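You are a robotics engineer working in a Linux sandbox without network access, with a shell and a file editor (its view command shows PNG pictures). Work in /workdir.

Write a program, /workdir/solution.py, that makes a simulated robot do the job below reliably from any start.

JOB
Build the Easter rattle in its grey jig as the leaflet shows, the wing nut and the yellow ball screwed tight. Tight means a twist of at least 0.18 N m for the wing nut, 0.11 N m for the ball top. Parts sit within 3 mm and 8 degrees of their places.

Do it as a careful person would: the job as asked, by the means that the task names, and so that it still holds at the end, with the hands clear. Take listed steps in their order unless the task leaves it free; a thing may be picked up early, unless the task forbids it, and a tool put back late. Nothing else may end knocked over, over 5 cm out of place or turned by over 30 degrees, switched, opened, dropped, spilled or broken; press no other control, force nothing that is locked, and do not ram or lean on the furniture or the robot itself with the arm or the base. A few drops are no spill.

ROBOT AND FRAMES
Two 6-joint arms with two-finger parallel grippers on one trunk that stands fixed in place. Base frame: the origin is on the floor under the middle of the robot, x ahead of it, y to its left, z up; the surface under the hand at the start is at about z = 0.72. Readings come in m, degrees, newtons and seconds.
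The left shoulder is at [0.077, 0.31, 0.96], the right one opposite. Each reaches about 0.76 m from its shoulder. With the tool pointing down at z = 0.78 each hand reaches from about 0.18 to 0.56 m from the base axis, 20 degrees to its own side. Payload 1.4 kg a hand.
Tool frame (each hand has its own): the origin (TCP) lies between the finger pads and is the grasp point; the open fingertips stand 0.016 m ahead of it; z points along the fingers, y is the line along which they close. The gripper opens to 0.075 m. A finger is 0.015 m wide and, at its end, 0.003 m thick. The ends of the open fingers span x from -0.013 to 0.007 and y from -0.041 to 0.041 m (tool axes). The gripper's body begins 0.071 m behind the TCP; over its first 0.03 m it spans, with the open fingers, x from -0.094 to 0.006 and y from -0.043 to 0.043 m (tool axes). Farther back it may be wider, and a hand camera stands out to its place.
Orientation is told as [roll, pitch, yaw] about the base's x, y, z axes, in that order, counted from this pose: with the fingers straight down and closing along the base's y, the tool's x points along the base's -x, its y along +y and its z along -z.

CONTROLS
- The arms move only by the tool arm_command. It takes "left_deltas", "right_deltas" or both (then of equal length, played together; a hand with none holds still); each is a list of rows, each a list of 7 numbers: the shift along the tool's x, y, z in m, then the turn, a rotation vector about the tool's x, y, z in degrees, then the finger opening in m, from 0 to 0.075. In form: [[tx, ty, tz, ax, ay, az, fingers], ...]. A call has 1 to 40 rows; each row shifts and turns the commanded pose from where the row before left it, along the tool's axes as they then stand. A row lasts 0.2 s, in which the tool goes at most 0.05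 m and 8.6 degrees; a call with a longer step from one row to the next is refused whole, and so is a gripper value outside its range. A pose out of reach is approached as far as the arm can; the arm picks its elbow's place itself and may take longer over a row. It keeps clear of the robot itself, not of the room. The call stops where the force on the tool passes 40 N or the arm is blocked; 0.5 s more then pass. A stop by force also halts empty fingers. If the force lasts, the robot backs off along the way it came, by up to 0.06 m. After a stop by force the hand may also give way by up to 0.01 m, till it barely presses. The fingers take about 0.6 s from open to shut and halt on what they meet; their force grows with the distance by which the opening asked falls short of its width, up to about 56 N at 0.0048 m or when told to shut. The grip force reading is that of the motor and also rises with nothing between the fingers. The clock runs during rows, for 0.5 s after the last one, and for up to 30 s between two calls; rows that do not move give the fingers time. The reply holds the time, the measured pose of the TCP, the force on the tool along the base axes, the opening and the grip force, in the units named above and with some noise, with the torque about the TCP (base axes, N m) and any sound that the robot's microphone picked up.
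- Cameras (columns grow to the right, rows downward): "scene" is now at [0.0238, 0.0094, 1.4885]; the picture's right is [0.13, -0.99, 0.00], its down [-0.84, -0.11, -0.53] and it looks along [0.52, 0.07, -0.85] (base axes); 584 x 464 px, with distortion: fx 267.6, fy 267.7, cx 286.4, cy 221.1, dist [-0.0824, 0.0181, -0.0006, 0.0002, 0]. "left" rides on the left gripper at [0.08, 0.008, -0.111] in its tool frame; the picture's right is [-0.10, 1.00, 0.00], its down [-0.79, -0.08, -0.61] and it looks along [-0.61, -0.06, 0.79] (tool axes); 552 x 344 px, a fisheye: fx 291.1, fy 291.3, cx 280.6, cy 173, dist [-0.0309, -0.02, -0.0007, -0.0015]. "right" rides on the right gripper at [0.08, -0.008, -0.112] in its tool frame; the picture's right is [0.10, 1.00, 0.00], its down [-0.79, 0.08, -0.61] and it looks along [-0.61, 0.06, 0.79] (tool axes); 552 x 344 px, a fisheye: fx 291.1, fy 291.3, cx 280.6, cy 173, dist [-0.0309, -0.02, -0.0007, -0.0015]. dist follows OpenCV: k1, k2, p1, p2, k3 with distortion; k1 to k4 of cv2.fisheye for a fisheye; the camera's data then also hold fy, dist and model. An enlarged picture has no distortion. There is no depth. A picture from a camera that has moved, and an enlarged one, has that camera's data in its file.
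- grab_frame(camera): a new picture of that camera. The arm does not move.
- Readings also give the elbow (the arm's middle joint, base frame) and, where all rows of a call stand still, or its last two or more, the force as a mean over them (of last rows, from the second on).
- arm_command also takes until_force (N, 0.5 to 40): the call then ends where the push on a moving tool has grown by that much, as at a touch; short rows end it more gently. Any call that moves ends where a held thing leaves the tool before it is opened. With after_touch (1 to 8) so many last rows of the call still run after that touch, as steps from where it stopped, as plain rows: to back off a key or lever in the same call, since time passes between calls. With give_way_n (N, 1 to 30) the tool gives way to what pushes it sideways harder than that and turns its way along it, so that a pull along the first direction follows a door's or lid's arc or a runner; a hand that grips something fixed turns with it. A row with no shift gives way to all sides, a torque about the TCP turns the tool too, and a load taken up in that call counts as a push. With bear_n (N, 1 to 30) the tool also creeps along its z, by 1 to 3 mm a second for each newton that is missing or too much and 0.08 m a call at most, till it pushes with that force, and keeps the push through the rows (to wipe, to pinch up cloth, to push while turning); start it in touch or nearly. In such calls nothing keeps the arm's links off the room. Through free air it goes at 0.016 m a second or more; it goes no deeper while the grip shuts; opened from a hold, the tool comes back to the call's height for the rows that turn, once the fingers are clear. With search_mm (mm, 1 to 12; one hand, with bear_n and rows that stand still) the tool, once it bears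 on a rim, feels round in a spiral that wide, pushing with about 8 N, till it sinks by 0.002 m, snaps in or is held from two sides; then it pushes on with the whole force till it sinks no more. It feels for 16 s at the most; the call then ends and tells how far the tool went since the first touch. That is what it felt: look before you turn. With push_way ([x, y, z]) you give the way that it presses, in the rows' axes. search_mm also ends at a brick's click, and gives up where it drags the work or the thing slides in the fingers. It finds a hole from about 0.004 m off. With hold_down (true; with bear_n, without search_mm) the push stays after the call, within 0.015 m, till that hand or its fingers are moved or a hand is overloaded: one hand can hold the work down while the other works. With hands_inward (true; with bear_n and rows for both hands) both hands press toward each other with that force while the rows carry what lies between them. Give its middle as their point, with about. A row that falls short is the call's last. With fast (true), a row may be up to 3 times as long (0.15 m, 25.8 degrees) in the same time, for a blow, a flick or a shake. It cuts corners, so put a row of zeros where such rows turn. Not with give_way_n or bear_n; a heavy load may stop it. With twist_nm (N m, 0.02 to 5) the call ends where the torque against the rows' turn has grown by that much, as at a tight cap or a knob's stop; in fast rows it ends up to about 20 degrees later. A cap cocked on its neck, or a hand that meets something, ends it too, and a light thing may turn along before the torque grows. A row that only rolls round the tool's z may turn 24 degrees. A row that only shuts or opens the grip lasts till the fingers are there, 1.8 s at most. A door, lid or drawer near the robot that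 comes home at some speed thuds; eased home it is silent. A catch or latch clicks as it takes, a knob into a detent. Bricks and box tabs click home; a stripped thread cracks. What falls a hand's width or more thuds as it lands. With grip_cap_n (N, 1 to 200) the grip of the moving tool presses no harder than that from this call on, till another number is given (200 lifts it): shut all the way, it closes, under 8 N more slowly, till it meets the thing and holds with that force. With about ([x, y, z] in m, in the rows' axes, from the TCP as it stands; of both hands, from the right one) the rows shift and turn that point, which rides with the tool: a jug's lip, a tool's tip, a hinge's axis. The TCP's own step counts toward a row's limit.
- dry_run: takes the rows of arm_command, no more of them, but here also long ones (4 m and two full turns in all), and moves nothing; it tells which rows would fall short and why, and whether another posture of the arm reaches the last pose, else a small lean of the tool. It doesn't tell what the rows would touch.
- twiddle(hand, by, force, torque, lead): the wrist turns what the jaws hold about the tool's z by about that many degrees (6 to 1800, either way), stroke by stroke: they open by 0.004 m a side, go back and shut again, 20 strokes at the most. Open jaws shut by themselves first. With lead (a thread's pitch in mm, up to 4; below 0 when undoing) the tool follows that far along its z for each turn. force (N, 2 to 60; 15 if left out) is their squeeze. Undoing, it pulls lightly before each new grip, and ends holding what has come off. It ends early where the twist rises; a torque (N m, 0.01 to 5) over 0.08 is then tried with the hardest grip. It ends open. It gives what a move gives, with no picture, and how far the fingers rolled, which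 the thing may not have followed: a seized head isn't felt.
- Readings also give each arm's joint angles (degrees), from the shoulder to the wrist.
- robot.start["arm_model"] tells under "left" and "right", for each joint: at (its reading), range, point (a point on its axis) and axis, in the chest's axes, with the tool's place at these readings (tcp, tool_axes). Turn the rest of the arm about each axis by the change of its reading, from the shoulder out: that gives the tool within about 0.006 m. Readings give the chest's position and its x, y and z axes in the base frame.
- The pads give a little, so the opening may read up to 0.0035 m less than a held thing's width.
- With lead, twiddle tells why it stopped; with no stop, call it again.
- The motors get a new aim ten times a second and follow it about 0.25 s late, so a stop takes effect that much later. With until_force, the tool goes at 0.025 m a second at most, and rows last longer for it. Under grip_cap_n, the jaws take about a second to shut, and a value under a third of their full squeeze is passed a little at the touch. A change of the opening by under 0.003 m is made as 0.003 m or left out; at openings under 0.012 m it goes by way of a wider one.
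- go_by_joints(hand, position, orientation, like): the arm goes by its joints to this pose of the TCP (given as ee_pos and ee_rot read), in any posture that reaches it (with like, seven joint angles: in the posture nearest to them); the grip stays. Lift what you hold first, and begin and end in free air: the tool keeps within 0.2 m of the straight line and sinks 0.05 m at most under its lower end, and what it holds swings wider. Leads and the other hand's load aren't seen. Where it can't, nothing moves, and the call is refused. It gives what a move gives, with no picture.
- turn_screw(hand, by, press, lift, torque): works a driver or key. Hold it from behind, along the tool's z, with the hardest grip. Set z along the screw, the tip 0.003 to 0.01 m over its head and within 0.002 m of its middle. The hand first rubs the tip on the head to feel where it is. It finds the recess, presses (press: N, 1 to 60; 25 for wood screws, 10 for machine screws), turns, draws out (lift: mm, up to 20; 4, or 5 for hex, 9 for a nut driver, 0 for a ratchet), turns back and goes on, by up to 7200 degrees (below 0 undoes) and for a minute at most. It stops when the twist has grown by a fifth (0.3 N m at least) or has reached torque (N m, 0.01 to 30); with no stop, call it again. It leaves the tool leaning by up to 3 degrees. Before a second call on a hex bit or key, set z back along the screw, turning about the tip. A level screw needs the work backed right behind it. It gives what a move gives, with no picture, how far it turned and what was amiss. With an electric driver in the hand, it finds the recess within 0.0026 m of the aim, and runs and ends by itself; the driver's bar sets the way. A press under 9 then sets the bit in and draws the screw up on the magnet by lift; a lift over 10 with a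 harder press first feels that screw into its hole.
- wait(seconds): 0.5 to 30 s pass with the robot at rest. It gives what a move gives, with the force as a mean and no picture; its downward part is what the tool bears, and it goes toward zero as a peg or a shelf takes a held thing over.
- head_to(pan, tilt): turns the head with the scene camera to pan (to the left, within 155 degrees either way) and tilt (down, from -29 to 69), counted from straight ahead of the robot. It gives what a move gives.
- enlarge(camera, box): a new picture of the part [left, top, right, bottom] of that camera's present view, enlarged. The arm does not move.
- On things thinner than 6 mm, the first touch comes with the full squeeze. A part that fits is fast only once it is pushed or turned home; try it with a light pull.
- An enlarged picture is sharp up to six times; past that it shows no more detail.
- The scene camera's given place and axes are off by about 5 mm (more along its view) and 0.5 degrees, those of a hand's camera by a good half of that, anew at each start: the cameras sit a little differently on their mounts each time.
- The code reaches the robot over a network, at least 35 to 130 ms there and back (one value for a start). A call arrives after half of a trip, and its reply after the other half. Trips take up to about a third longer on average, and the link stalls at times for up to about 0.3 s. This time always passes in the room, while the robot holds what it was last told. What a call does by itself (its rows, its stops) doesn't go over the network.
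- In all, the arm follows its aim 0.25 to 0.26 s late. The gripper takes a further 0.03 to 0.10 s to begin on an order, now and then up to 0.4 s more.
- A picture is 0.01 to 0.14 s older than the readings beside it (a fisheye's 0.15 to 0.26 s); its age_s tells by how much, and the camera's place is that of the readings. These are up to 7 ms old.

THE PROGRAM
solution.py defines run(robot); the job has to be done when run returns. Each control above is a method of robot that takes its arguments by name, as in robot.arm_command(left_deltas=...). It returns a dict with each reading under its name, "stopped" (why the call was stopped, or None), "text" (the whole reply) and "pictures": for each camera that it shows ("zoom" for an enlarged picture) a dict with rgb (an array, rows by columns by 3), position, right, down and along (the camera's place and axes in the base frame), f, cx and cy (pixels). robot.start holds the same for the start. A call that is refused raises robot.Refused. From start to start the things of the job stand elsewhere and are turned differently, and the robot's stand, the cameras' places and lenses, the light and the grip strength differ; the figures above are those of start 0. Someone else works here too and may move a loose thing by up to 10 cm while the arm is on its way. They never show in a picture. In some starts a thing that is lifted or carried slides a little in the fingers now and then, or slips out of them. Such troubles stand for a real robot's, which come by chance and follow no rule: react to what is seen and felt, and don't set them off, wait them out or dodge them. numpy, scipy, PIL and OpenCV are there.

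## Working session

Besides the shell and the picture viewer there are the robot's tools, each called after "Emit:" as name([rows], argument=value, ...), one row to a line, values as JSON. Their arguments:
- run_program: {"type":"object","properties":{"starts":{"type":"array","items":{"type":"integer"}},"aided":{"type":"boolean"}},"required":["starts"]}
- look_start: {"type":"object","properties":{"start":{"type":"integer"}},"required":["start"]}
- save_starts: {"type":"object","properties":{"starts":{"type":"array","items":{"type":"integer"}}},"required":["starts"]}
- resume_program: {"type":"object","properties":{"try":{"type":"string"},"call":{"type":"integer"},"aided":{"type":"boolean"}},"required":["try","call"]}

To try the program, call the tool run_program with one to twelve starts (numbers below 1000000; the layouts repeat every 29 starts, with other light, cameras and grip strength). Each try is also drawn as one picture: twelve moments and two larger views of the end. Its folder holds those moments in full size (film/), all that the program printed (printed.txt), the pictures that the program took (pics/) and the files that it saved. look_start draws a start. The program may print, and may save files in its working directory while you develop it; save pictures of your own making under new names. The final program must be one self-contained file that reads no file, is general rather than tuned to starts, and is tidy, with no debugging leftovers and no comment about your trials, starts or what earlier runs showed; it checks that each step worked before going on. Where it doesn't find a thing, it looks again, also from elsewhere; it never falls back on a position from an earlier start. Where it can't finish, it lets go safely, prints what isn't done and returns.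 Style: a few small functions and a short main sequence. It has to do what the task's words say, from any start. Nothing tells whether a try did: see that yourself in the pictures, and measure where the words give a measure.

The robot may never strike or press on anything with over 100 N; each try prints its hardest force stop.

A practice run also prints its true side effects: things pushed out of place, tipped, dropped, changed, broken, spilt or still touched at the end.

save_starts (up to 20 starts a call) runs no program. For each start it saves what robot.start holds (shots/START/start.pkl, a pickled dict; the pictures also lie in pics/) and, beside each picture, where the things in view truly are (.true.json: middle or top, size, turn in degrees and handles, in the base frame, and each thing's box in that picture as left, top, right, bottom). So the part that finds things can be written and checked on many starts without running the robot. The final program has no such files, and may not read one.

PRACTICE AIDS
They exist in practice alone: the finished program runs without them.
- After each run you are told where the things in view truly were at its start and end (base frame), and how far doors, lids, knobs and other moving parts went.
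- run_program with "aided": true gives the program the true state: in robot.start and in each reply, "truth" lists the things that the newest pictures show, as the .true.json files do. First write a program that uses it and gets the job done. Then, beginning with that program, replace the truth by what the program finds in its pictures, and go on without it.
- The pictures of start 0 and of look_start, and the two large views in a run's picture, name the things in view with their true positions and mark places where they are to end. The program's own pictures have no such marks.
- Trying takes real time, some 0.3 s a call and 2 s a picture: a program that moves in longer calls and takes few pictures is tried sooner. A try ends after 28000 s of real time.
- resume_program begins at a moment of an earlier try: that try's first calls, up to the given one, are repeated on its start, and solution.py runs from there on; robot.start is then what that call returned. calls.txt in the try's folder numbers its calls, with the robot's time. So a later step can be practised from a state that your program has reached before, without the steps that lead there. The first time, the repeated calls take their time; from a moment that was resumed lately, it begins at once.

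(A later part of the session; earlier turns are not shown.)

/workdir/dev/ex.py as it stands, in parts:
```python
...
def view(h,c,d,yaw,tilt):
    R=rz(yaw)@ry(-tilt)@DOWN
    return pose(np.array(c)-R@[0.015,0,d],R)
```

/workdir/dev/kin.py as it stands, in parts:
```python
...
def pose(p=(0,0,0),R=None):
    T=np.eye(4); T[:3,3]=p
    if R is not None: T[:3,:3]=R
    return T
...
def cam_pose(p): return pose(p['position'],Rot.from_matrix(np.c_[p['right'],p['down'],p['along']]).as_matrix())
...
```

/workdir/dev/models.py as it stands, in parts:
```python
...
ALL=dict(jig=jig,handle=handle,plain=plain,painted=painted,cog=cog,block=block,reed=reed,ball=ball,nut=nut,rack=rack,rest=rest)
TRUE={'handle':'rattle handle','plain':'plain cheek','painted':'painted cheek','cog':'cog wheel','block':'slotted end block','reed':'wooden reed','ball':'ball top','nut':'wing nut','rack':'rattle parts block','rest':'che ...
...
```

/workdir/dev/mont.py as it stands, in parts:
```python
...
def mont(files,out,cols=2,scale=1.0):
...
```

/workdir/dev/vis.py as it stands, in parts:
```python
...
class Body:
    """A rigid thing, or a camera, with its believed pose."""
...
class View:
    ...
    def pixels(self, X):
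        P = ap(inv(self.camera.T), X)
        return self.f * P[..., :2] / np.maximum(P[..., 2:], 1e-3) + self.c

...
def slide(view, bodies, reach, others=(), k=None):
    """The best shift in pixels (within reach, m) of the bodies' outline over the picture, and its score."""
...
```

```bash
cd /workdir; cat dev/kin.py dev/vis.py dev/models.py dev/ex.py
```

```text
import numpy as np
from scipy.spatial.transform import Rotation as Rot
DOWN=np.diag([-1.,1.,-1.])
def rot(v): return Rot.from_rotvec(np.array(v,float)).as_matrix()
def rotvec(R): return Rot.from_matrix(R).as_rotvec()
def pose(p=(0,0,0),R=None):
    T=np.eye(4); T[:3,3]=p
    if R is not None: T[:3,:3]=R
    return T
def rx(d): return rot([np.radians(d),0,0])
def ry(d): return rot([0,np.radians(d),0])
def rz(d): return rot([0,0,np.radians(d)])
inv=np.linalg.inv
def read_pose(r,h): return pose(r[h+'_ee_pos'],Rot.from_euler('xyz',r[h+'_ee_rot'],degrees=True).as_matrix()@DOWN)
def rpy(T): return Rot.from_matrix(T[:3,:3]@DOWN).as_euler('xyz',degrees=True)
J=[0,1,3,4,5,6]
def fk(m,q,chest=(0,0,0.96)):
    T=np.eye(4)
    for j,a in zip(J,q):
        R=rot(np.array(m['axis'][j])/np.linalg.norm(m['axis'][j])*np.radians(a-m['at'][j])); p=np.array(m['point'][j])
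        T=T@pose(p-R@p,R)
    return pose(chest)@T@pose(m['tcp'],Rot.from_matrix(np.array(m['tool_axes']).T).as_matrix())
def rows_between(A,B,w,step=0.03,turn=7.,nmin=1):
    D=inv(A)@B; v=rotvec(D[:3,:3])
    n=max(nmin,int(np.ceil(max(np.linalg.norm(D[:3,3])/step,np.degrees(np.linalg.norm(v))/turn))))
    rows=[];P=A
    for k in range(1,n+1):
        Q=pose(A[:3,3]+(B[:3,3]-A[:3,3])*k/n,A[:3,:3]@rot(v*k/n)); d=inv(P)@Q; P=Q
        rows.append([*map(float,d[:3,3]),*map(float,np.degrees(rotvec(d[:3,:3]))),float(w)])
    return rows
LIM=np.array([[-148,173],[-88,118],[2,175],[-88,88],[2,178],[-118,118]],float)
def ik(h,T):
    s=1 if h=='left' else -1
    x,z=T[:3,0],T[:3,2]
    W=T[:3,3]-0.044*x-0.1663*z-[0.06,0.3*s,0.96]
    az=np.arctan2(W[1],W[0]); out=np.array([np.cos(az),np.sin(az),0]); n=np.array([-out[1],out[0],0])
    a5=np.cross(z,n); a5/=np.linalg.norm(a5); d=np.cross(n,a5)
    P=W-0.074*d; r,hh=P@out-0.02,P[2]
    L1,L2=0.264,np.hypot(0.245,0.06); c=(r*r+hh*hh-L1*L1-L2*L2)/(2*L1*L2)
    if abs(c)>1: return None
    e=np.arccos(c); q2=np.arctan2(r,hh)-np.arctan2(L2*np.sin(e),L1+L2*np.cos(e))
    q3=e+np.arctan2(0.06,0.245); pitch=np.arctan2(-a5[2],a5@out)
    q4=pitch-q2-q3+np.pi
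    q5=np.pi/2+s*np.arctan2(z@n,z@d); q6=s*np.arctan2(-x@np.cross(-z,a5),-x@a5)
    return np.degrees([-s*az,q2,q3,q4,q5,q6])
def cam_pose(p): return pose(p['position'],Rot.from_matrix(np.c_[p['right'],p['down'],p['along']]).as_matrix())
def project(p,X):
    X=np.atleast_2d(X); u=X[:,:2]/X[:,2:]; d=p.get('dist')
    if d is not None:
        r=np.maximum(np.linalg.norm(u,axis=1,keepdims=True),1e-9)
        if p['model']=='fisheye':
            t=np.arctan2(np.linalg.norm(X[:,:2],axis=1,keepdims=True),X[:,2:]); u=X[:,:2]/np.linalg.norm(X[:,:2],axis=1,keepdims=True)*t*(1+d[0]*t**2+d[1]*t**4+d[2]*t**6+d[3]*t**8)
        else: u=u*(1+d[0]*r**2+d[1]*r**4)
    return u*[p['f'],p.get('fy',p['f'])]+[p['cx'],p['cy']]
def ap(T,X): return np.asarray(X)@T[:3,:3].T+T[:3,3]
def chain(h,q):
    """Tool pose, and a point and the axis of each joint."""
    s=1 if h=='left' else -1
    pts=np.array([[.06,0,-.04],[.08,0,0],[.08,0,.264],[.325,0,.324],[.325,0,.25],[.325,0,.25]])+[0,0.3*s,0.96]
    axes=np.array([[0,0,-s],[0,1,0],[0,1,0],[0,-1,0],[s,0,0],[0,0,s]],float)*[[1],[1],[1],[-1],[1],[1]]
    T=np.eye(4); P=[];A=[]
    for p,a,t in zip(pts,axes,np.radians(np.array(q)-[0,0,90,90,90,0])):
        P.append(ap(T,p)); A.append(T[:3,:3]@a); R=rot(a*t); T=T@pose(p-R@p,R)
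    return T@pose([.281,0.3*s,1.0437],DOWN),np.array(P),np.array(A)
import cv2
import numpy as np
from kin import *

def unit(v):
    v = np.asarray(v, float)
    return v / np.maximum(np.linalg.norm(v, axis=-1, keepdims=True), 1e-12)

def circle(r, x=0, y=0, n=24):
    a = np.arange(n) * 2 * np.pi / n
    return np.c_[x + r * np.cos(a), y + r * np.sin(a)]

def oblong(x0, x1, y0, y1, r=0):
    if not r:
        return np.array([[x1, y1], [x0, y1], [x0, y0], [x1, y0]], float)
    arc = np.linspace(0, np.pi / 2, 5)
    middles = oblong(x0 + r, x1 - r, y0 + r, y1 - r)
    return np.vstack([m + r * np.c_[np.cos(arc + k * np.pi / 2), np.sin(arc + k * np.pi / 2)]
                      for k, m in enumerate(middles)])

def square(w, r=0):
    return oblong(-w / 2, w / 2, -w / 2, w / 2, r)

def loft(levels, hole=False, R=np.eye(3), solid=True):
    """Edges and triangles of a body through (outline, height) levels, given in mm."""
    a = np.array([np.c_[xy, np.full(len(xy), z)] for xy, z in levels]) @ R.T / 1000
    b = np.roll(a, -1, 1)
    sign = -1 if hole else 1
    side = sign * unit(np.cross(b[1:] - a[:-1], a[1:] - b[:-1]))
    cap = np.tile(R[:, 2], (1, a.shape[1], 1))
    faces = np.concatenate([-cap, side, cap])
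    edges = np.concatenate([np.stack([a, b, faces[:-1], faces[1:]], 2),
                            np.stack([a[:-1], a[1:], np.roll(side, 1, 1), side], 2)]).reshape(-1, 4, 3)
    tris = [np.stack([a[:-1], b[:-1], b[1:], side], 2), np.stack([a[:-1], b[1:], a[1:], side], 2)]
    weights = [np.ones(2 * side.shape[0] * side.shape[1])]
    for k, normal in ((0, -cap[0]), (-1, cap[0])):
        mid = np.tile(a[k].mean(0), (a.shape[1], 1))
        tris.append(np.stack([mid, a[k], b[k], normal], 1))
        weights.append(sign * np.sign(np.cross(a[k] - mid, b[k] - mid) @ R[:, 2]))
    return edges, np.concatenate([t.reshape(-1, 4, 3) for t in tris]), np.concatenate(weights)

def prism(xy, z0, z1, **more):
    return loft([(xy, z0), (xy, z1)], **more)

def turned(profile, x=0, y=0, n=24, **more):
    return loft([(circle(r, x, y, n), z) for r, z in profile], **more)

def decal(xy, z):
    """A painted outline on an upward face."""
    edges = prism(xy, z - 1, z)[0][len(xy):2 * len(xy)]
    edges[:, 2] = 0
    return edges, np.zeros((0, 4, 3)), np.zeros(0)

class Shape:
    def __init__(self, *lofts):
        self.edges, self.tris, self.weights = (np.concatenate(x) for x in zip(*lofts))
        self.sharp = (self.edges[:, 2] * self.edges[:, 3]).sum(1) < 0.8
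        self.lo, self.hi = self.edges[:, 0].min(0), self.edges[:, 0].max(0)
        self.middle = (self.lo + self.hi) / 2
        self.corners = np.array([[x, y, z] for x in (self.lo[0], self.hi[0])
                                 for y in (self.lo[1], self.hi[1]) for z in (self.lo[2], self.hi[2])])

class Body:
    """A rigid thing, or a camera, with its believed pose."""
    def __init__(self, shape, T, name=''):
        self.shape, self.T, self.name = shape, T, name

class View:
    def __init__(self, pic, camera):
        self.camera, self.rgb = camera, pic['rgb']
        self.f, self.c = pic['f'], np.array([pic['cx'], pic['cy']])
        self.size = np.array(self.rgb.shape[1::-1])
        self.grad = gradients(self.rgb)
        self.maps = {}

    def pixels(self, X):
        P = ap(inv(self.camera.T), X)
        return self.f * P[..., :2] / np.maximum(P[..., 2:], 1e-3) + self.c

    def ray(self, uv):
        return self.camera.T[:3, :3] @ np.r_[(np.asarray(uv) - self.c) / self.f, 1]

    def on_level(self, uv, z):
        d, o = self.ray(uv), self.camera.T[:3, 3]
        return o + d * (z - o[2]) / d[2]

    def edge_maps(self, k):
        """How clearly an edge of each of eight directions shows, in the picture shrunk k times."""
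        if k not in self.maps:
            gx, gy = gradients(cv2.resize(self.rgb, None, fx=1 / k, fy=1 / k, interpolation=cv2.INTER_AREA), 0.6)
            s = [np.linalg.norm(gx * np.cos(a) + gy * np.sin(a), axis=2) for a in np.arange(8) * np.pi / 8]
            s = [np.maximum(s[b] - 1.5 * s[(b + 4) % 8], 0) for b in range(8)]
            self.maps[k] = np.array([m / (m + 8) for m in s], np.float32)
        return self.maps[k]

def gradients(rgb, blur=1.0):
    img = rgb.astype(np.float32)
    grey = img.mean(2, keepdims=True)
    img = cv2.GaussianBlur(grey + 2 * (img - grey), (0, 0), blur) * np.float32(140 / np.percentile(grey, 75).clip(70, 200))
    return [cv2.Sobel(img, cv2.CV_32F, *d, ksize=3, scale=1 / 8) for d in ((1, 0), (0, 1))]

def hidden(eye, X, bodies):
    """Which of the points X the bodies hide from the eye."""
    out = np.zeros(len(X), bool)
    for body in bodies:
        shape, back = body.shape, inv(body.T)
        o = ap(back, eye)
        D = ap(back, X) - o
        far = np.linalg.norm(D, axis=1)
        near = np.flatnonzero(~out & (np.linalg.norm(np.cross(D, shape.middle - o), axis=1)
                                      < far * np.linalg.norm(shape.hi - shape.lo) / 2))
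        if not len(near):
            continue
        t = shape.tris[:, :3] - o
        depth = (t[:, 0] * shape.tris[:, 3]).sum(1)
        front = depth < 0
        t, d = t[front], (D[near] * (1 - 0.0006 / far[near, None])).astype(np.float32)
        way = np.sign(np.linalg.det(t))[:, None]
        hit = d @ shape.tris[front, 3].T.astype(np.float32) < depth[front]
        for k in range(3):
            hit &= d @ unit(way * np.cross(t[:, k], t[:, (k + 1) % 3])).T.astype(np.float32) > 0
        out[near] = hit @ shape.weights[front].astype(np.float32) > 0.5
    return out

def outline(view, body, others=(), gap=5.0, index=False):
    """Points on the body's visible edges: their places, pixels and normals in the picture."""
    eye, e = view.camera.T[:3, 3], body.shape.edges
    sight = ap(inv(body.T), eye) - e[:, 0]
    one, two = (sight * e[:, 2]).sum(1) > 0, (sight * e[:, 3]).sum(1) > 0
    use = np.flatnonzero((one != two) & (e[:, 2].any(1) | two) | body.shape.sharp & (one | two))
    ends = ap(body.T, e[use, :2])
    span = np.diff(view.pixels(ends), axis=1)[:, 0]
    length = np.linalg.norm(span, axis=1).clip(0, 1500)
    total = np.r_[0, np.cumsum(length)]
    at = np.arange(gap / 2, total[-1], gap)
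    k = np.searchsorted(total, at) - 1
    part = ((at - total[k]) / length[k])[:, None]
    X = ends[k, 0] * (1 - part) + ends[k, 1] * part
    uv = view.pixels(X)
    keep = np.flatnonzero(((uv > 3) & (uv < view.size - 4)).all(1))
    keep = keep[~hidden(eye, X[keep], {body, *others})]
    out = X[keep], uv[keep], unit(span[k[keep]]) @ [[0, 1], [-1, 0]]
    return out + (use[k[keep]], part[keep]) if index else out

def edge_offsets(view, uv, normal, reach):
    """Offsets along the normals of the edges that the picture shows there, and their clarity."""
    steps = np.arange(-reach, reach + 1, dtype=np.float32)
    gx = gy = 0
    for slide in (-1.5, 0, 1.5):
        at = ((uv + slide * normal[:, ::-1] * [1, -1])[:, None] + steps[:, None] * normal[:, None]).astype(np.float32)
        gx, gy = (s + cv2.remap(g, at, None, cv2.INTER_LINEAR) / 3 for s, g in zip((gx, gy), view.grad))
    nx, ny = normal[:, 0, None, None], normal[:, 1, None, None]
    across, along = np.linalg.norm(gx * nx + gy * ny, axis=2), np.linalg.norm(gx * ny - gy * nx, axis=2)
    a, b, c = across[:, :-2], across[:, 1:-1], across[:, 2:]
    clear = np.maximum(b - 2 * along[:, 1:-1] - 1, 0) * ((b > a) & (b >= c))
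    shift = (0.5 * (a - c) / np.minimum(a - 2 * b + c, -1e-6)).clip(-0.5, 0.5)
    return steps[1:-1] + shift, clear / (clear + 5)

def pixel_jacobian(view, X, normal):
    """Change of each point's offset along its normal for a shift of the point in the world."""
    P = ap(inv(view.camera.T), X)
    g = np.c_[normal, -(normal * P[:, :2]).sum(1) / P[:, 2]] * view.f / P[:, 2:]
    return g @ view.camera.T[:3, :3].T

def nudge(T, d, pivot):
    R = rot(d[3:])
    return pose(pivot + d[:3] - R @ pivot, R) @ T

def match(view, body, others=()):
    """The share of the body's visible edges that the picture confirms, and their number."""
    X, uv, normal = outline(view, body, others)
    if len(X) < 8:
        return 0.0, 0
    at, clear = edge_offsets(view, uv, normal, 4)
    return float((np.minimum(2 * clear, 1) * np.exp(-(at / 1.8) ** 2)).max(1).mean()), len(X)

class Free:
    """Bodies that move as one in a fit, with the doubt (m, degrees) about their present pose."""
    def __init__(self, bodies, shift, turn, pivot=None):
        self.bodies = list(bodies)
        first = self.bodies[0]
        self.pivot = ap(first.T, first.shape.middle) if pivot is None else np.array(pivot)
        self.weight = 1 / np.r_[np.broadcast_to(shift, 3), np.radians(np.broadcast_to(turn, 3))] ** 2
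        self.moved = np.zeros(6)

def fit(views, bodies, frees, others=(), blurs=(6, 3, 1.5, 1)):
    """Move the free groups until the bodies' edges lie on the edges in the pictures."""
    weight = np.concatenate([f.weight for f in frees])
    for blur in blurs:
        rows = []
        for view in views:
            for body in bodies:
                X, uv, normal = outline(view, body, [*bodies, *others])
                signs = [(body in f.bodies) - (view.camera in f.bodies) for f in frees]
                if len(X) and any(signs):
                    g = pixel_jacobian(view, X, normal)
                    J = np.hstack([s * np.c_[g, np.cross(X - f.pivot, g)] for s, f in zip(signs, frees)])
                    rows.append((J, *edge_offsets(view, uv, normal, int(2.5 * blur) + 2)))
        if not rows:
            return None
        J, at, clear = (np.concatenate(x) for x in zip(*rows))
        moved, d = np.concatenate([f.moved for f in frees]), np.zeros(len(weight))
        for _ in range(6):
            p = clear * np.exp(-0.5 * ((at - (J @ d)[:, None]) / blur) ** 2)
            p /= (p.sum(1, keepdims=True) + 0.15) * 2 * blur ** 2
            H = J.T @ (J * p.sum(1)[:, None]) + np.diag(weight)
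            d = np.linalg.solve(H, J.T @ (p * at).sum(1) - weight * moved)
        for f, step in zip(frees, d.reshape(-1, 6)):
            for body in f.bodies:
                body.T = nudge(body.T, step, f.pivot)
            f.pivot, f.moved = f.pivot + step[:3], f.moved + step
    return inv(H)

def slide(view, bodies, reach, others=(), k=None):
    """The best shift in pixels (within reach, m) of the bodies' outline over the picture, and its score."""
    found = [outline(view, b, [*bodies, *others], 4.0 * (k or 2)) for b in bodies]
    X, uv, normal = (np.concatenate(x) for x in zip(*found))
    if len(X) < 8:
        return 0.0, np.zeros(3)
    scale = view.f / ap(inv(view.camera.T), X)[:, 2].mean()
    k = k or int(np.clip(round(scale * 0.0007), 1, 6))
    r = int(reach * scale / k) + 1
    maps = view.edge_maps(k)
    score = np.zeros((2 * r + 1, 2 * r + 1), np.float32)
    bins = np.round(np.arctan2(normal[:, 1], normal[:, 0]) * 8 / np.pi).astype(int) % 8
    for b, (u, v) in zip(bins, np.round((uv + 0.5) / k - 0.5).astype(int)):
        patch = maps[b, max(v - r, 0):v + r + 1, max(u - r, 0):u + r + 1]
        top, left = max(r - v, 0), max(r - u, 0)
        score[top:top + patch.shape[0], left:left + patch.shape[1]] += patch
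    v, u = np.unravel_index(score.argmax(), score.shape)
    return float(score.max() / len(X)), view.camera.T[:3, :2] @ [u - r, v - r] * k / scale

def draw(view, bodies, others=(), scale=1):
    img = cv2.resize(view.rgb[..., ::-1].copy(), None, fx=scale, fy=scale, interpolation=cv2.INTER_CUBIC)
    for body in bodies:
        X, uv, normal = outline(view, body, [*bodies, *others], 4)
        if not len(X): continue
        at, clear = edge_offsets(view, uv, normal, 4)
        good = (np.minimum(2 * clear, 1) * np.exp(-(at / 1.8) ** 2)).max(1) > 0.4
        for p, g in zip(uv, good):
            cv2.circle(img, tuple(np.round(((p + 0.5) * scale - 0.5) * 16).astype(int)), 12, (255, 255, 0) if g else (255, 0, 255), -1, cv2.LINE_AA, 4)
    return img
from vis import *
SIDE=np.array([[0,0,1],[1,0,0],[0,1,0]],float)   # outline (y,z), extruded along x
FACE=np.array([[1,0,0],[0,0,-1],[0,1,0]],float)  # outline (x,z), extruded along -y
def jig(x0=-54.9,x1=205.3,w=40,t=7.5,s=27.75,sz=45.5,h=11.5,p0=135.2,p1=165,pw=28.9,pi=21,pz=79.9,lz=85.9):
    u=np.array([[pw,t],[pw,lz],[pi,lz],[pi,pz],[-pi,pz],[-pi,lz],[-pw,lz],[-pw,t]])
    return Shape(prism(oblong(x0,x1,-w,w),0,t),prism(square(2*s),t,sz),prism(square(2*h),t,sz,hole=True),prism(u,p0,p1,R=SIDE))
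def handle(w=22,r=3.2,z1=72,r1=7.45,z2=80.8,q=10,z3=104,q2=8,z4=105.2,r2=4.5,z5=114.2,r3=2.85,z6=125.4,c=1.2):
    return Shape(loft([(square(w-2*c,r-c+.1),0),(square(w,r),c),(square(w,r),z1-c),(square(w-2*c,r-c+.1),z1)]),prism(circle(r1),z1,z2),loft([(square(q),z2),(square(q),z3),(square(q2),z4)]),
      turned([(r2,z4),(r2,z5-1),(r2-1,z5)]),turned([(r3,z5),(r3,z6-1),(r3-1,z6)]))
def plain(x0=-20,x1=180,w=20,r=6.3,t=8,h=8,dx=134,dy=11.5,dr=3,dz=22,sx=166,sr=2.95,sz=54.2):
    pins=[turned([(dr,t),(dr,dz-1),(dr-1,dz)],dx,y,16) for y in(-dy,dy)]
    return Shape(prism(oblong(x0,x1,-w,w,r),0,t),prism(circle(h),0,t,hole=True),*pins,turned([(sr,t),(sr,sz-1),(sr-1,sz)],sx,0,16))
def painted(x0=-20,x1=180,w=20,r=6.1,t=8,h=5,sx=166,h2=3.6,a=2.9,b=4.3,f0=43.6,f1=87.7,f2=131.9,fr=4.6):
    lines=[decal(oblong(x0+e,x1-e,-w+e,w-e,r-e+1),t) for e in(a,b)]
    return Shape(prism(oblong(x0,x1,-w,w,r),0,t),prism(circle(h),0,t,hole=True),prism(circle(h2,sx),0,t,hole=True),*lines,*[decal(circle(fr,x),t) for x in(f0,f1,f2)])
def cog(R=21.9,a=1.92,r=12.76,b=2.5,h=10.5,t=24):
    tooth=np.array([[r,-b],[R,-a],[R,a],[r,b]])
    xy=np.vstack([tooth@rz(22.5+45*k)[:2,:2].T for k in range(8)])
    return Shape(prism(xy,0,t),prism(square(h),0,t,hole=True))
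def block(x0=120,x1=180,w=20,r=3.25,t=25,s=2.05,se=148.3,dx=134,dy=11.5,h=3.6,sx=166,h2=3.6):
    o=oblong(x0,x1,-w,w,r); xy=np.vstack([o[:10],[[x0,s],[se,s],[se,-s],[x0,-s]],o[10:]])
    return Shape(prism(xy,0,t),*[prism(circle(q,x,y),0,t,hole=True) for q,x,y in((h,dx,dy),(h,dx,-dy),(h2,sx,0))])
def reed(l=130,t=3,h=24): return Shape(prism(oblong(-l/2,l/2,-t/2,t/2),0,h))
def ball(r0=11,z1=7.1,R=15,z2=19.5,r3=8.1,z3=27.6): return Shape(turned([(r0,0),(R,z1),(R,z2),(r3,z3)],n=32))
def nut(r0=7,r1=5.8,hz=8.9,h=3.2,t=1.55,ax=6.6,az=2.3,bx=15,bz=7,cx=15.8,cz=14.2,dx=15.2,dz=16.3,ex=13.1,ez=17.5,fx=9,fz=17.2,gx=5.4,gz=8.8):
    wing=np.array([[ax,az],[bx,bz],[cx,cz],[dx,dz],[ex,ez],[fx,fz],[gx,gz]])
    return Shape(turned([(r0,0),(r1,hz)]),prism(circle(h),0,hz,hole=True),prism(wing,-t,t,R=FACE),prism(wing,-t,t,R=rz(180)@FACE))
def rack(l=220,w=90,t=30): return Shape(prism(oblong(-l/2,l/2,-w/2,w/2),0,t))
def rest(l=130,w=150,t=5,rw=11.5,rz_=14):
    u=np.array([[l/2,0],[l/2,rz_],[l/2-rw,rz_],[l/2-rw,t],[rw-l/2,t],[rw-l/2,rz_],[-l/2,rz_],[-l/2,0]])
    return Shape(prism(u,-w/2,w/2,R=FACE))
ALL=dict(jig=jig,handle=handle,plain=plain,painted=painted,cog=cog,block=block,reed=reed,ball=ball,nut=nut,rack=rack,rest=rest)
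TRUE={'handle':'rattle handle','plain':'plain cheek','painted':'painted cheek','cog':'cog wheel','block':'slotted end block','reed':'wooden reed','ball':'ball top','nut':'wing nut','rack':'rattle parts block','rest':'cheek rest'}
def fingers(w=50,zt=16,x1=6.8,a0=-4.2,t0=2.9,za=14.5,a1=-6.2,t1=3.2,zb=-10.1,a2=-28.5,t2=7.5,zc=-20.0,a3=-36.9,t3=11.4,zd=-38.0,a4=-53.4,t4=19.0,ze=-49.0,a5=-74.0,t5=23.5,zf=-54.7,a6=-95.4,zg=-61.0,c=0,i0=-0.3,k=3.6,kx=0.3):
    L=[(zg,a6,x1,t5+2),(zf,a6,x1,t5+1),(ze,a5,x1,t5),(zd,a4,x1,t4),(zc,a3,x1,t3),(zb,a2,x1,t2),(za,a1,x1,t1),(zt,a0,x1-c,t0)]
    return Shape(*[loft([(oblong(a,b+kx*(16-z)/77,*sorted((s*(w/2+i0+k*(16-z)/77),s*(w/2+t)))),z) for z,a,b,t in L]) for s in(-1,1)])
import sys,os,time,pickle
from kin import *
np.set_printoptions(precision=4,suppress=True,linewidth=200)
class Ex:
    def __init__(s,robot):
        s.r=robot; s.last=robot.start; s.cmd={h:read_pose(robot.start,h) for h in('left','right')}; s.w={h:robot.start[h+'_width'] for h in s.cmd}
        s.raw={k:{a:b for a,b in v.items() if a!='rgb'} for k,v in robot.start['pictures'].items()}
        s.mount={h:inv(s.cmd[h])@cam_pose(s.raw[h]) for h in s.cmd} if 'left' in s.raw else None
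        s.scene=cam_pose(s.raw['scene']); s.shots=[]
    def go(s,h,B,w=None,**k):
        if w is not None: s.w[h]=w
        rows=rows_between(s.cmd[h],B,s.w[h])
        for i in range(0,len(rows),40): s.last=s.r.arm_command(**{h+'_deltas':rows[i:i+40]},**k)
        s.cmd[h]=B; T=read_pose(s.last,h)
        if np.linalg.norm(T[:3,3]-B[:3,3])>0.005 or s.last['stopped']: print('OFF',h,T[:3,3]-B[:3,3],s.last['stopped'],s.last[h+'_joint angles'])
        return s.last
    def zoom(s,cam,pts,tag):
        C=s.scene if cam=='scene' else read_pose(s.last,cam)@s.mount[cam]
        u=project(s.raw[cam],ap(inv(C),pts)); lo,hi=u.min(0),u.max(0)
        W,H=(584,464) if cam=='scene' else (552,344)
        box=[max(0,int(lo[0])),max(0,int(lo[1])),min(W,int(hi[0])+1),min(H,int(hi[1])+1)]
        try: r=s.r.enlarge(camera=cam,box=box)
        except s.r.Refused as e: print('refused',tag,box,e); return
        p=dict(r['pictures']['zoom']); p.update(tag=tag,cam=cam,read={k:v for k,v in s.last.items() if k not in('pictures','text','arm_model')}); s.shots.append(p); return p
    def save(s): pickle.dump(s.shots,open('shots.pkl','wb'))
def cube(c,r): return np.array(c)+np.array([[a,b,d] for a in(-1,1) for b in(-1,1) for d in(-1,1)])*r
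def ok(h,T,m=4):
    q=ik(h,T); return q is not None and (q>LIM[:,0]+m).all() and (q<LIM[:,1]-m).all() and q[2]>30
def view(h,c,d,yaw,tilt):
    R=rz(yaw)@ry(-tilt)@DOWN
    return pose(np.array(c)-R@[0.015,0,d],R)
```

View /workdir/start0/pics/000_scene.png

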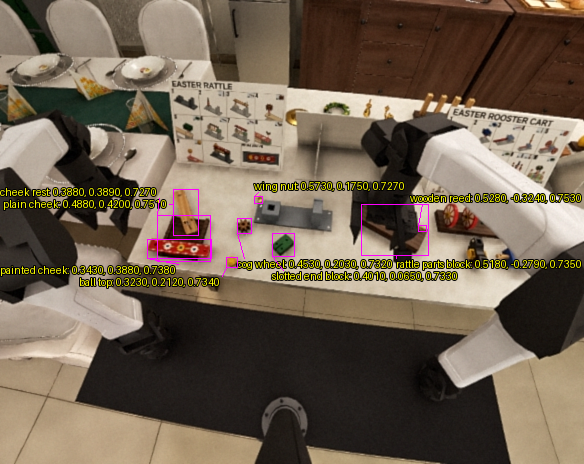

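```bash
cd /workdir; cat dev/t4.py dev/t5.py dev/t3.py dev/showshots.py dev/mont.py; ls runs shots; python -c "
import json
for x in json.load(open('shots/0/pics/000_scene.true.json')): print(x)
" | cut -c1-400
```

```text
import pickle
from vis import *
np.set_printoptions(precision=2,suppress=True,linewidth=200)
S=pickle.load(open('../runs/004_start0/shots.pkl','rb'))
cams,Ts,dims=pickle.load(open('/tmp/ba2.pkl','rb'))
for h in('left','right'):
    idx=[i for i,s in enumerate(S) if s['cam']==h and s['tag']!='ball']
    A=[];b=[];Q=[]
    for i in idx:
        s=S[i]; T=read_pose(s['read'],h); q=ik(h,T); T2,P,ax=chain(h,q); assert np.abs(T2-T).max()<1e-6,(T2,T)
        E=cams[i]@inv(cam_pose(s)); piv=ap(T,[0,0,0.05])
        e=np.r_[(ap(E,piv)-piv)*1000,np.degrees(rotvec(E[:3,:3]))]
        Jq=np.c_[np.cross(ax,piv-P)*1000*np.pi/180,ax].T
        R=T[:3,:3]; Jm=np.zeros((6,6)); Jm[:3,:3]=R; Jm[3:,3:]=R; Jm[:3,3:]=np.cross(R.T,piv-s['position']).T*1000*np.pi/180
        masses=[((P[1]+P[2])/2,1.4,1),((P[2]+P[3])/2,1.0,2),(P[3],0.4,3),(P[5],0.4,4),(ap(T,[-0.03,0,-0.1]),0.8,5)]
        tau=np.array([sum(m*np.cross(c-P[j],[0,0,-9.81])@ax[j] for c,m,l in masses if l>=j) for j in range(6)])
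        A.append(np.c_[Jq,Jm,Jq*tau,np.r_[np.eye(3),np.zeros((3,3))]]); b.append(e); Q.append(np.r_[q,tau])
    W=np.array([1,1,1,3,3,3.])
    for name,sig in (('offs',np.r_[[2]*6,[3]*3,[.3]*3,[1e-4]*6,[1e-3]*3]),('+grav',np.r_[[2]*6,[3]*3,[.3]*3,[.5]*6,[1e-3]*3]),('+base',np.r_[[2]*6,[3]*3,[.3]*3,[.5]*6,[5]*3])):
        M=np.vstack([a*W[:,None] for a in A]); y=np.concatenate([e*W for e in b])
        x=np.linalg.solve(M.T@M+np.diag(1/sig**2),M.T@y)
        r=np.array([e-a@x for a,e in zip(A,b)]); print(h,name,x[:6],x[6:12],x[12:18],x[18:],'rms',r.std(0))
    for i,e,rr,q in zip(idx,b,r,Q): print(i,S[i]['tag'],e,rr,q[:6].round())
import pickle
from ba import *
from mont import mont
np.set_printoptions(precision=2,suppress=True,linewidth=200)
S=pickle.load(open('../runs/005_start0/shots.pkl','rb'))
dims=defaults(fingers); dims.pop('w'); fixed=('zt','x1','za','zc','zd','ze','zg')
groups={}
V=[]
for i,s in enumerate(S):
    if i in(3,7) or s['cam']=='scene': continue
    h=s['cam'] if s['tag']=='own' else 'left'
    C=inv(read_pose(s['read'],h))@cam_pose(s); key=(s['cam'],) if s['tag']=='own' else (s['cam'],s['read']['time_s'])
    cam=groups.setdefault(key,Body(None,C)); v=View(s,cam); v.w=s['read'][h+'_width']*1000; v.i=i; v.own=s['tag']=='own'
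    v.grad=gradients(((s['rgb']/255.)**0.8*255)); V.append(v)
done=set()
for v in V:
    if v.camera in done: continue
    done.add(v.camera); b=Body(fingers(v.w,**dims),np.eye(4)); sc,d=slide(v,[b],0.005 if v.own else 0.02); v.camera.T=pose(-d)@v.camera.T; print(v.i,sc,d*1000)
frees=[Free([c],0.003,0.4,c.T[:3,3]) if len(k)==1 else Free([c],0.006,2,[0,0,0]) for k,c in groups.items()]
keys=[k for k in dims if k not in fixed]; d0=dict(dims); nf=6*len(frees); N=nf+len(keys)
weight=np.r_[np.concatenate([f.weight for f in frees]),np.full(len(keys),1/1.5**2)]
for blur in(8,8,6,6,4,4,3,3,2,2,1.5,1.5,1,1):
    rows=[]
    for v in V:
        b=Body(fingers(v.w,**dims),np.eye(4)); b.shape.sharp[:]=False
        X,uv,nr,ei,part=outline(v,b,index=True); g=pixel_jacobian(v,X,nr); J=np.zeros((len(X),N))
        for j,f in enumerate(frees):
            if v.camera in f.bodies: J[:,6*j:6*j+6]=-np.c_[g,np.cross(X-f.pivot,g)]
        for j,k in enumerate(keys):
            dE=(fingers(v.w,**{**dims,k:dims[k]+0.01}).edges[:,:2]-b.shape.edges[:,:2])/0.01; J[:,nf+j]=((dE[ei,0]*(1-part)+dE[ei,1]*part)*g).sum(1)
        rows.append((J,*edge_offsets(v,uv,nr,int(2.5*blur)+2)))
    J,at,clear=(np.concatenate(x) for x in zip(*rows)); moved=np.r_[np.concatenate([f.moved for f in frees]),[dims[k]-d0[k] for k in keys]]; d=np.zeros(N)
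    for _ in range(4):
        p=clear**2*np.exp(-0.5*((at-(J@d)[:,None])/blur)**2); p/=(p.sum(1,keepdims=True)+0.15)*2*blur**2
        H=J.T@(J*p.sum(1)[:,None])+np.diag(weight); d=np.linalg.solve(H,J.T@(p*at).sum(1)-weight*moved)
    for f,step in zip(frees,d[:nf].reshape(-1,6)):
        for b in f.bodies: b.T=nudge(b.T,step,f.pivot)
        f.pivot,f.moved=f.pivot+step[:3],f.moved+step
    for k,s in zip(keys,d[nf:]): dims[k]+=s
print(','.join(f'{k}={v:.1f}' for k,v in dims.items()))
for f,k in zip(frees,groups): print(k,f.moved[:3]*1000,np.degrees(f.moved[3:]))
ims={}
for v in V:
    b=Body(fingers(v.w,**dims),np.eye(4)); b.shape.sharp[:]=False; ims[v.i]=draw(v,[b])
mont([ims[i] for i in(0,2,6,8,9,14,15,18)],'/tmp/a.png',4,0.8)
import pickle,json,time
from ba import *
from mont import mont
np.set_printoptions(precision=4,suppress=True,linewidth=200)
S=pickle.load(open('../runs/004_start0/shots.pkl','rb'))
cams,Ts,dims=pickle.load(open('/tmp/ba.pkl','rb'))
dims['reed']['t']=3; dims['rest'].update(t=4,rw=12); dims['painted'].update(h=5,a=2.2,b=3.4); dims['handle'].update(c=1.2,r=2.5,z6=125.5,z1=70,z2=79.5,z3=103,z4=104,z5=113)
dims['nut']=defaults(nut); dims['nut'].update(t=1.9,hz=9,r1=5.4,ax=6.7,az=2,bx=15.5,bz=7,cx=16.5,cz=14,dx=15.6,dz=16.3,ex=13.5,ez=17.5,fx=10,fz=17.3,gx=5.5,gz=9)
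Ts['reed']=pose([0.528,-0.3243,0.741],rz(-117.2))
Ts['handle'][2,3]=0.726
R=rz(-138.8)@rx(90); Ts['nut']=pose([0.579,0.1683,0.727],R)
B={n:Body(ALL[n](**dims[n]),Ts[n],n) for n in ALL}
V=[View(s,Body(None,c)) for s,c in zip(S,cams)]
bs=list(B.values())
fixed=dict(jig=('sx','sy'),handle=('w','c'),plain=('x0','x1','w','t'),painted=('x0','x1','w','t'),block=('x0','x1','w'),cog=('t',),reed=('l','h'),rack=('l','w','t'),rest=('l','w','rz_'),ball=('R',),nut=('r0',))
for rep in range(2):
    frees=[Free([v.camera],0.005,1.0,v.on_level(v.size/2,0.74)) for v in V]
    for n,b in B.items():
        flat=n not in('plain','nut')
        frees.append(Free([b],[0.005,0.005,1e-5] if n=='jig' else [0.001,0.001,1e-5 if flat else 0.001],[0.01,0.01,1] if flat else 1))
    bundle(V,B,ALL,dims,fixed,frees,[(3,2.5,2,2,2),(2,1.5,1.2,1,1)][rep],dsig=0.5)
    print()
for n,b in B.items(): print(n,b.T[:3,3],Rot.from_matrix(b.T[:3,:3]).as_euler('xyz',degrees=True).round(2))
pickle.dump(([v.camera.T for v in V],{n:b.T for n,b in B.items()},dims),open('/tmp/ba2.pkl','wb'))
ims=[draw(v,[b for b in bs if ap(inv(v.camera.T),ap(b.T,b.shape.middle))[2]>0.05]) for v in V]
mont([ims[i] for i in(1,14,15,16,17,8)],'/tmp/a.png',3,1)
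import sys,pickle,cv2
from mont import mont
S=pickle.load(open(sys.argv[1],'rb')); idx=eval(sys.argv[2]); ims=[]
for i in idx:
    im=S[i]['rgb'][...,::-1].copy(); cv2.putText(im,f"{i} {S[i]['tag']} f{S[i]['f']:.0f}",(5,18),0,0.6,(255,0,255),2); ims.append(im)
mont(ims,sys.argv[3],int(sys.argv[4]),float(sys.argv[5]))
import sys, cv2, numpy as np
def mont(files,out,cols=2,scale=1.0):
    ims=[cv2.imread(f) if isinstance(f,str) else f for f in files]
    if scale!=1: ims=[cv2.resize(i,None,fx=scale,fy=scale,interpolation=cv2.INTER_AREA if scale<1 else cv2.INTER_CUBIC) for i in ims]
    h=max(i.shape[0] for i in ims); w=max(i.shape[1] for i in ims)
    rows=(len(ims)+cols-1)//cols
    M=np.zeros((rows*h,cols*w,3),np.uint8)
    for k,i in enumerate(ims):
        M[k//cols*h:k//cols*h+i.shape[0],k%cols*w:k%cols*w+i.shape[1]]=i
    cv2.imwrite(out,M)
if __name__=='__main__':
    mont(sys.argv[4:],sys.argv[1],int(sys.argv[2]),float(sys.argv[3]))
runs:
001_start0
003_start0
004_start0
005_start0
006_start1
006_start10
006_start12
006_start13
006_start2
006_start3
006_start4
006_start5
006_start6
006_start7
006_start8
006_start9

shots:
0
1
10
11
12
13
14
2
3
4
5
6
7
8
9
time_s
things
```

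```bash
cd /workdir/dev; python - <<'E'
import pickle,cv2
from mont import mont
ims=[]
for n in (1,2,3,4,5,6,7,8,9,10,12,13):
    S=pickle.load(open(f'../runs/006_start{n}/shots.pkl','rb'))
    im=S[0]['rgb'][...,::-1].copy()[60:400]; cv2.putText(im,f"{n} f{S[0]['f']:.0f}",(5,18),0,0.6,(255,0,255),2); ims.append(im)
mont(ims,'/tmp/a.png',3,0.9)
S=pickle.load(open(f'../runs/006_start8/shots.pkl','rb'))
print([ (s['tag'],s['f'],s['rgb'].shape) for s in S])
E
```

```text
[('wide', 512.4, (462, 584, 3)), ('tile', 993.8, (462, 584, 3)), ('tile', 1040.9, (462, 584, 3)), ('tile', 983.4, (462, 584, 3)), ('own', 780.9, (552, 552, 3)), ('own', 780.9, (552, 552, 3)), ('own', 771.7, (552, 552, 3)), ('own', 772.7, (552, 552, 3))]
```

View /tmp/a.png

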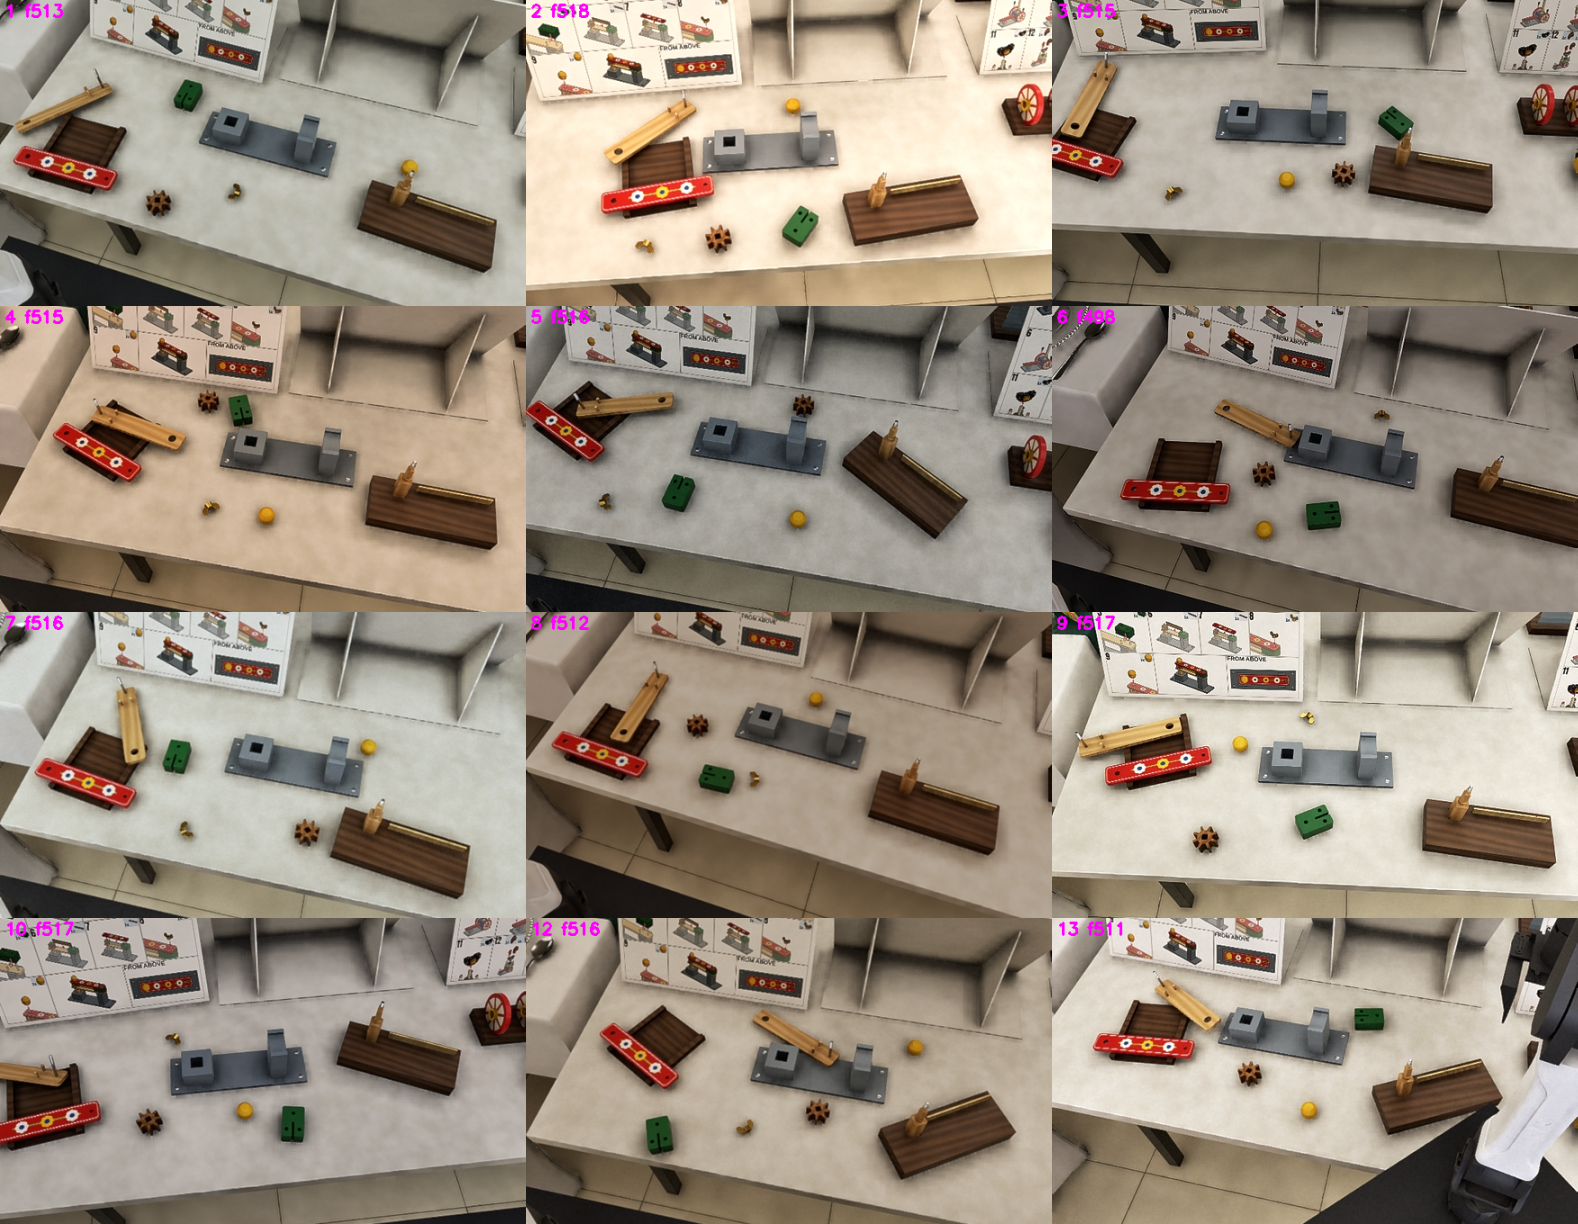

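```bash
cd /workdir; python - <<'E'
import json
for t in json.load(open('shots/0/pics/000_scene.true.json'))['things']: print(str(t)[:330])
for n in (1,2,3,4,5,6,7,8,9,10,12,13):
    names=set()
    for c in('scene','left','right'):
        names|={t['name'] for t in json.load(open(f'shots/{n}/pics/000_{c}.true.json'))['things']}
    print(n,len(names))
E
ls runs/006_start1 runs/006_start1/pics
```

```text
{'name': 'rattle handle', 'centre': [0.563, -0.235, 0.789], 'size': [0.022, 0.022, 0.126], 'yaw': -117.0, 'tilt': 0, 'foot_top_z': [0.726, 0.851]}
{'name': 'plain cheek', 'centre': [0.488, 0.42, 0.751], 'size': [0.2, 0.04, 0.054], 'yaw': -146.0, 'tilt': 2, 'foot_top_z': [0.72, 0.782], 'box': [173, 189, 198, 235]}
{'name': 'cog wheel', 'centre': [0.453, 0.203, 0.732], 'size': [0.042, 0.042, 0.024], 'yaw': -121.0, 'tilt': 0, 'foot_top_z': [0.72, 0.744], 'box': [237, 218, 251, 233]}
{'name': 'slotted end block', 'centre': [0.401, 0.065, 0.733], 'size': [0.06, 0.04, 0.026], 'yaw': -40.0, 'tilt': 0, 'foot_top_z': [0.72, 0.745], 'box': [272, 233, 294, 256]}
{'name': 'wooden reed', 'centre': [0.528, -0.324, 0.753], 'size': [0.13, 0.003, 0.024], 'yaw': -117.0, 'tilt': 0, 'foot_top_z': [0.741, 0.765], 'box': [418, 225, 426, 231]}
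{'name': 'painted cheek', 'centre': [0.343, 0.388, 0.738], 'size': [0.2, 0.04, 0.008], 'yaw': -89.0, 'tilt': 0, 'foot_top_z': [0.734, 0.742], 'box': [147, 239, 211, 258]}
{'name': 'wing nut', 'centre': [0.573, 0.175, 0.727], 'size': [0.033, 0.014, 0.018], 'yaw': -139.0, 'tilt': 90, 'foot_top_z': [0.72, 0.734], 'box': [254, 196, 262, 203]}
{'name': 'ball top', 'centre': [0.323, 0.212, 0.734], 'size': [0.03, 0.03, 0.028], 'yaw': 169.0, 'tilt': 0, 'foot_top_z': [0.72, 0.748], 'box': [226, 257, 237, 267]}
{'name': 'cheek rest', 'centre': [0.388, 0.389, 0.727], 'size': [0.13, 0.15, 0.014], 'yaw': -89.0, 'tilt': 0, 'foot_top_z': [0.72, 0.734], 'box': [157, 215, 210, 261]}
{'name': 'rattle parts block', 'centre': [0.518, -0.279, 0.735], 'size': [0.22, 0.09, 0.03], 'yaw': -117.0, 'tilt': 0, 'foot_top_z': [0.72, 0.75], 'box': [361, 204, 428, 255]}
1 14
2 10
3 14
4 10
5 10
6 10
7 10
8 10
9 10
10 11
12 9
13 11
runs/006_start1:
calls.txt
film
film.png
pics
printed.txt
shots.pkl
solution.py

runs/006_start1/pics:
000_left.json
000_left.png
000_right.json
000_right.png
000_scene.json
000_scene.png
002_zoom.json
002_zoom.png
003_scene.json
003_scene.png
004_zoom.json
004_zoom.png
005_zoom.json
005_zoom.png
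006_zoom.json
006_zoom.png
008_zoom.json
008_zoom.png
010_zoom.json
010_zoom.png
012_zoom.json
012_zoom.png
015_zoom.json
015_zoom.png
```

```bash
cd /workdir/dev; cat > data.py <<'E'
import json,pickle
from models import *
LAY=(1,2,3,4,5,6,7,8,9,10,12,13)
SH={n:f() for n,f in ALL.items()}
def truth(n):
    out={}
    for c in('scene','left','right'):
        for t in json.load(open(f'/workdir/shots/{n}/pics/000_{c}.true.json'))['things']: out[t['name']]=t
    return {k:out[v] for k,v in TRUE.items() if v in out}
def shots(n): return pickle.load(open(f'/workdir/runs/006_start{n}/shots.pkl','rb'))
def true_pose(k,t):
    R=rz(t['yaw'])@(rx(90) if k=='nut' else np.eye(3)); return pose(np.array(t['centre'])-R@SH[k].middle,R)
def silhouette(view,body):
    m=np.zeros(view.rgb.shape[:2],np.uint8)
    for t in view.pixels(ap(body.T,body.shape.tris[body.shape.weights>0,:3])): cv2.fillConvexPoly(m,np.round(t).astype(np.int32),1)
    return m
E
cat > t6.py <<'E'
from data import *
import collections
np.set_printoptions(precision=2,suppress=True,linewidth=200)
st=collections.defaultdict(list)
for n in LAY:
    S=shots(n); cam=Body(None,cam_pose(S[1])); V=[View(s,cam) for s in S[1:4]]; tr=truth(n)
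    w=np.median(V[1].rgb[100:400].reshape(-1,3),0); print(n,w)
    for k,t in tr.items():
        b=Body(SH[k],true_pose(k,t)); v=min(V,key=lambda v:np.abs(v.pixels(np.array(t['centre']))-v.size/2).max())
        sc,d=slide(v,[b],0.015); b.T=pose(d)@b.T
        m=cv2.erode(silhouette(v,b),np.ones((3,3),np.uint8))>0
        if m.sum()<10: continue
        c=v.rgb[m]/w; hsv=cv2.cvtColor(c[None].astype(np.float32),cv2.COLOR_RGB2HSV)[0]; hsv[:,0]=(hsv[:,0]+60)%360-60
        st[k].append(np.r_[n,np.percentile(hsv,[20,50,80],axis=0).T.ravel(),sc])
for k,a in st.items(): print(k); a=np.array(a); print(a.min(0)[1:]); print(np.median(a,0)[1:]); print(a.max(0)[1:])
E
python t6.py
```

```text
1 [181. 180. 168.]
2 [239. 215. 188.]
3 [182. 174. 161.]
4 [192. 166. 139.]
5 [153. 149. 142.]
6 [144. 133. 123.]
7 [193. 193. 182.]
8 [162. 146. 126.]
9 [220. 214. 200.]
10 [169. 161. 154.]
12 [175. 159. 140.]
13 [202. 192. 174.]
handle
[27.67 29.86 31.11  0.49  0.56  0.61  0.36  0.59  0.7   0.36]
[29.68 31.54 32.71  0.51  0.59  0.66  0.38  0.65  0.77  0.44]
[30.32 32.39 34.55  0.57  0.65  0.72  0.46  0.77  0.85  0.52]
plain
[31.13 32.41 33.35  0.17  0.43  0.5   0.35  0.8   0.91  0.32]
[32.73 34.3  36.53  0.43  0.49  0.55  0.76  0.97  1.03  0.42]
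[34.95 38.64 43.07  0.48  0.55  0.61  0.96  1.05  1.11  0.69]
painted
[0.24 1.94 5.08 0.37 0.77 0.84 0.74 0.89 1.02 0.68]
[1.34 2.28 6.15 0.45 0.85 0.9  0.82 0.94 1.09 0.73]
[ 2.22  3.14 16.71  0.58  0.91  0.94  0.9   1.01  1.18  0.77]
cog
[16.22 25.27 26.77  0.54  0.61  0.8   0.12  0.28  0.54  0.53]
[21.93 26.59 27.97  0.61  0.68  0.89  0.16  0.42  0.68  0.59]
[25.78 26.97 28.39  0.67  0.79  1.    0.23  0.63  0.77  0.63]
block
[111.09 125.63 127.38   0.42   0.49   0.5    0.15   0.37   0.4    0.64]
[120.07 129.23 130.91   0.53   0.62   0.66   0.28   0.43   0.46   0.69]
[130.73 133.88 135.46   0.57   0.68   0.71   0.39   0.57   0.58   0.74]
reed
[26.52 32.86 37.    0.28  0.45  0.51  0.21  0.46  0.51  0.56]
[30.8  35.39 38.88  0.39  0.5   0.6   0.37  0.52  0.7   0.61]
[33.75 36.99 46.89  0.48  0.57  0.72  0.44  0.6   0.9   0.68]
ball
[38.6  42.58 44.02  0.69  0.81  0.86  0.71  0.98  1.03  0.57]
[40.72 43.29 45.4   0.81  0.86  0.9   0.81  1.01  1.1   0.63]
[41.46 47.04 49.07  0.85  0.9   0.93  0.89  1.06  1.16  0.69]
nut
[36.4  37.85 39.99  0.16  0.17  0.17  0.35  0.38  0.53  0.2 ]
[38.05 39.69 41.84  0.59  0.78  0.85  0.49  0.55  0.73  0.52]
[214.54 216.45 218.36   0.71   0.83   0.92   0.8    1.05   1.14   0.57]
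rest
[ 2.73 22.1  25.1   0.42  0.51  0.78  0.17  0.33  0.9   0.32]
[ 2.92 23.49 27.1   0.51  0.62  0.88  0.22  0.41  0.97  0.39]
[ 4.17 26.21 39.84  0.56  0.7   0.9   0.33  0.82  1.01  0.47]
rack
[21.27 23.22 26.21  0.35  0.39  0.49  0.24  0.34  0.43  0.5 ]
[22.7  24.65 26.83  0.41  0.45  0.58  0.28  0.43  0.51  0.63]
[24.31 25.87 29.17  0.49  0.56  0.67  0.39  0.52  0.6   0.71]
```

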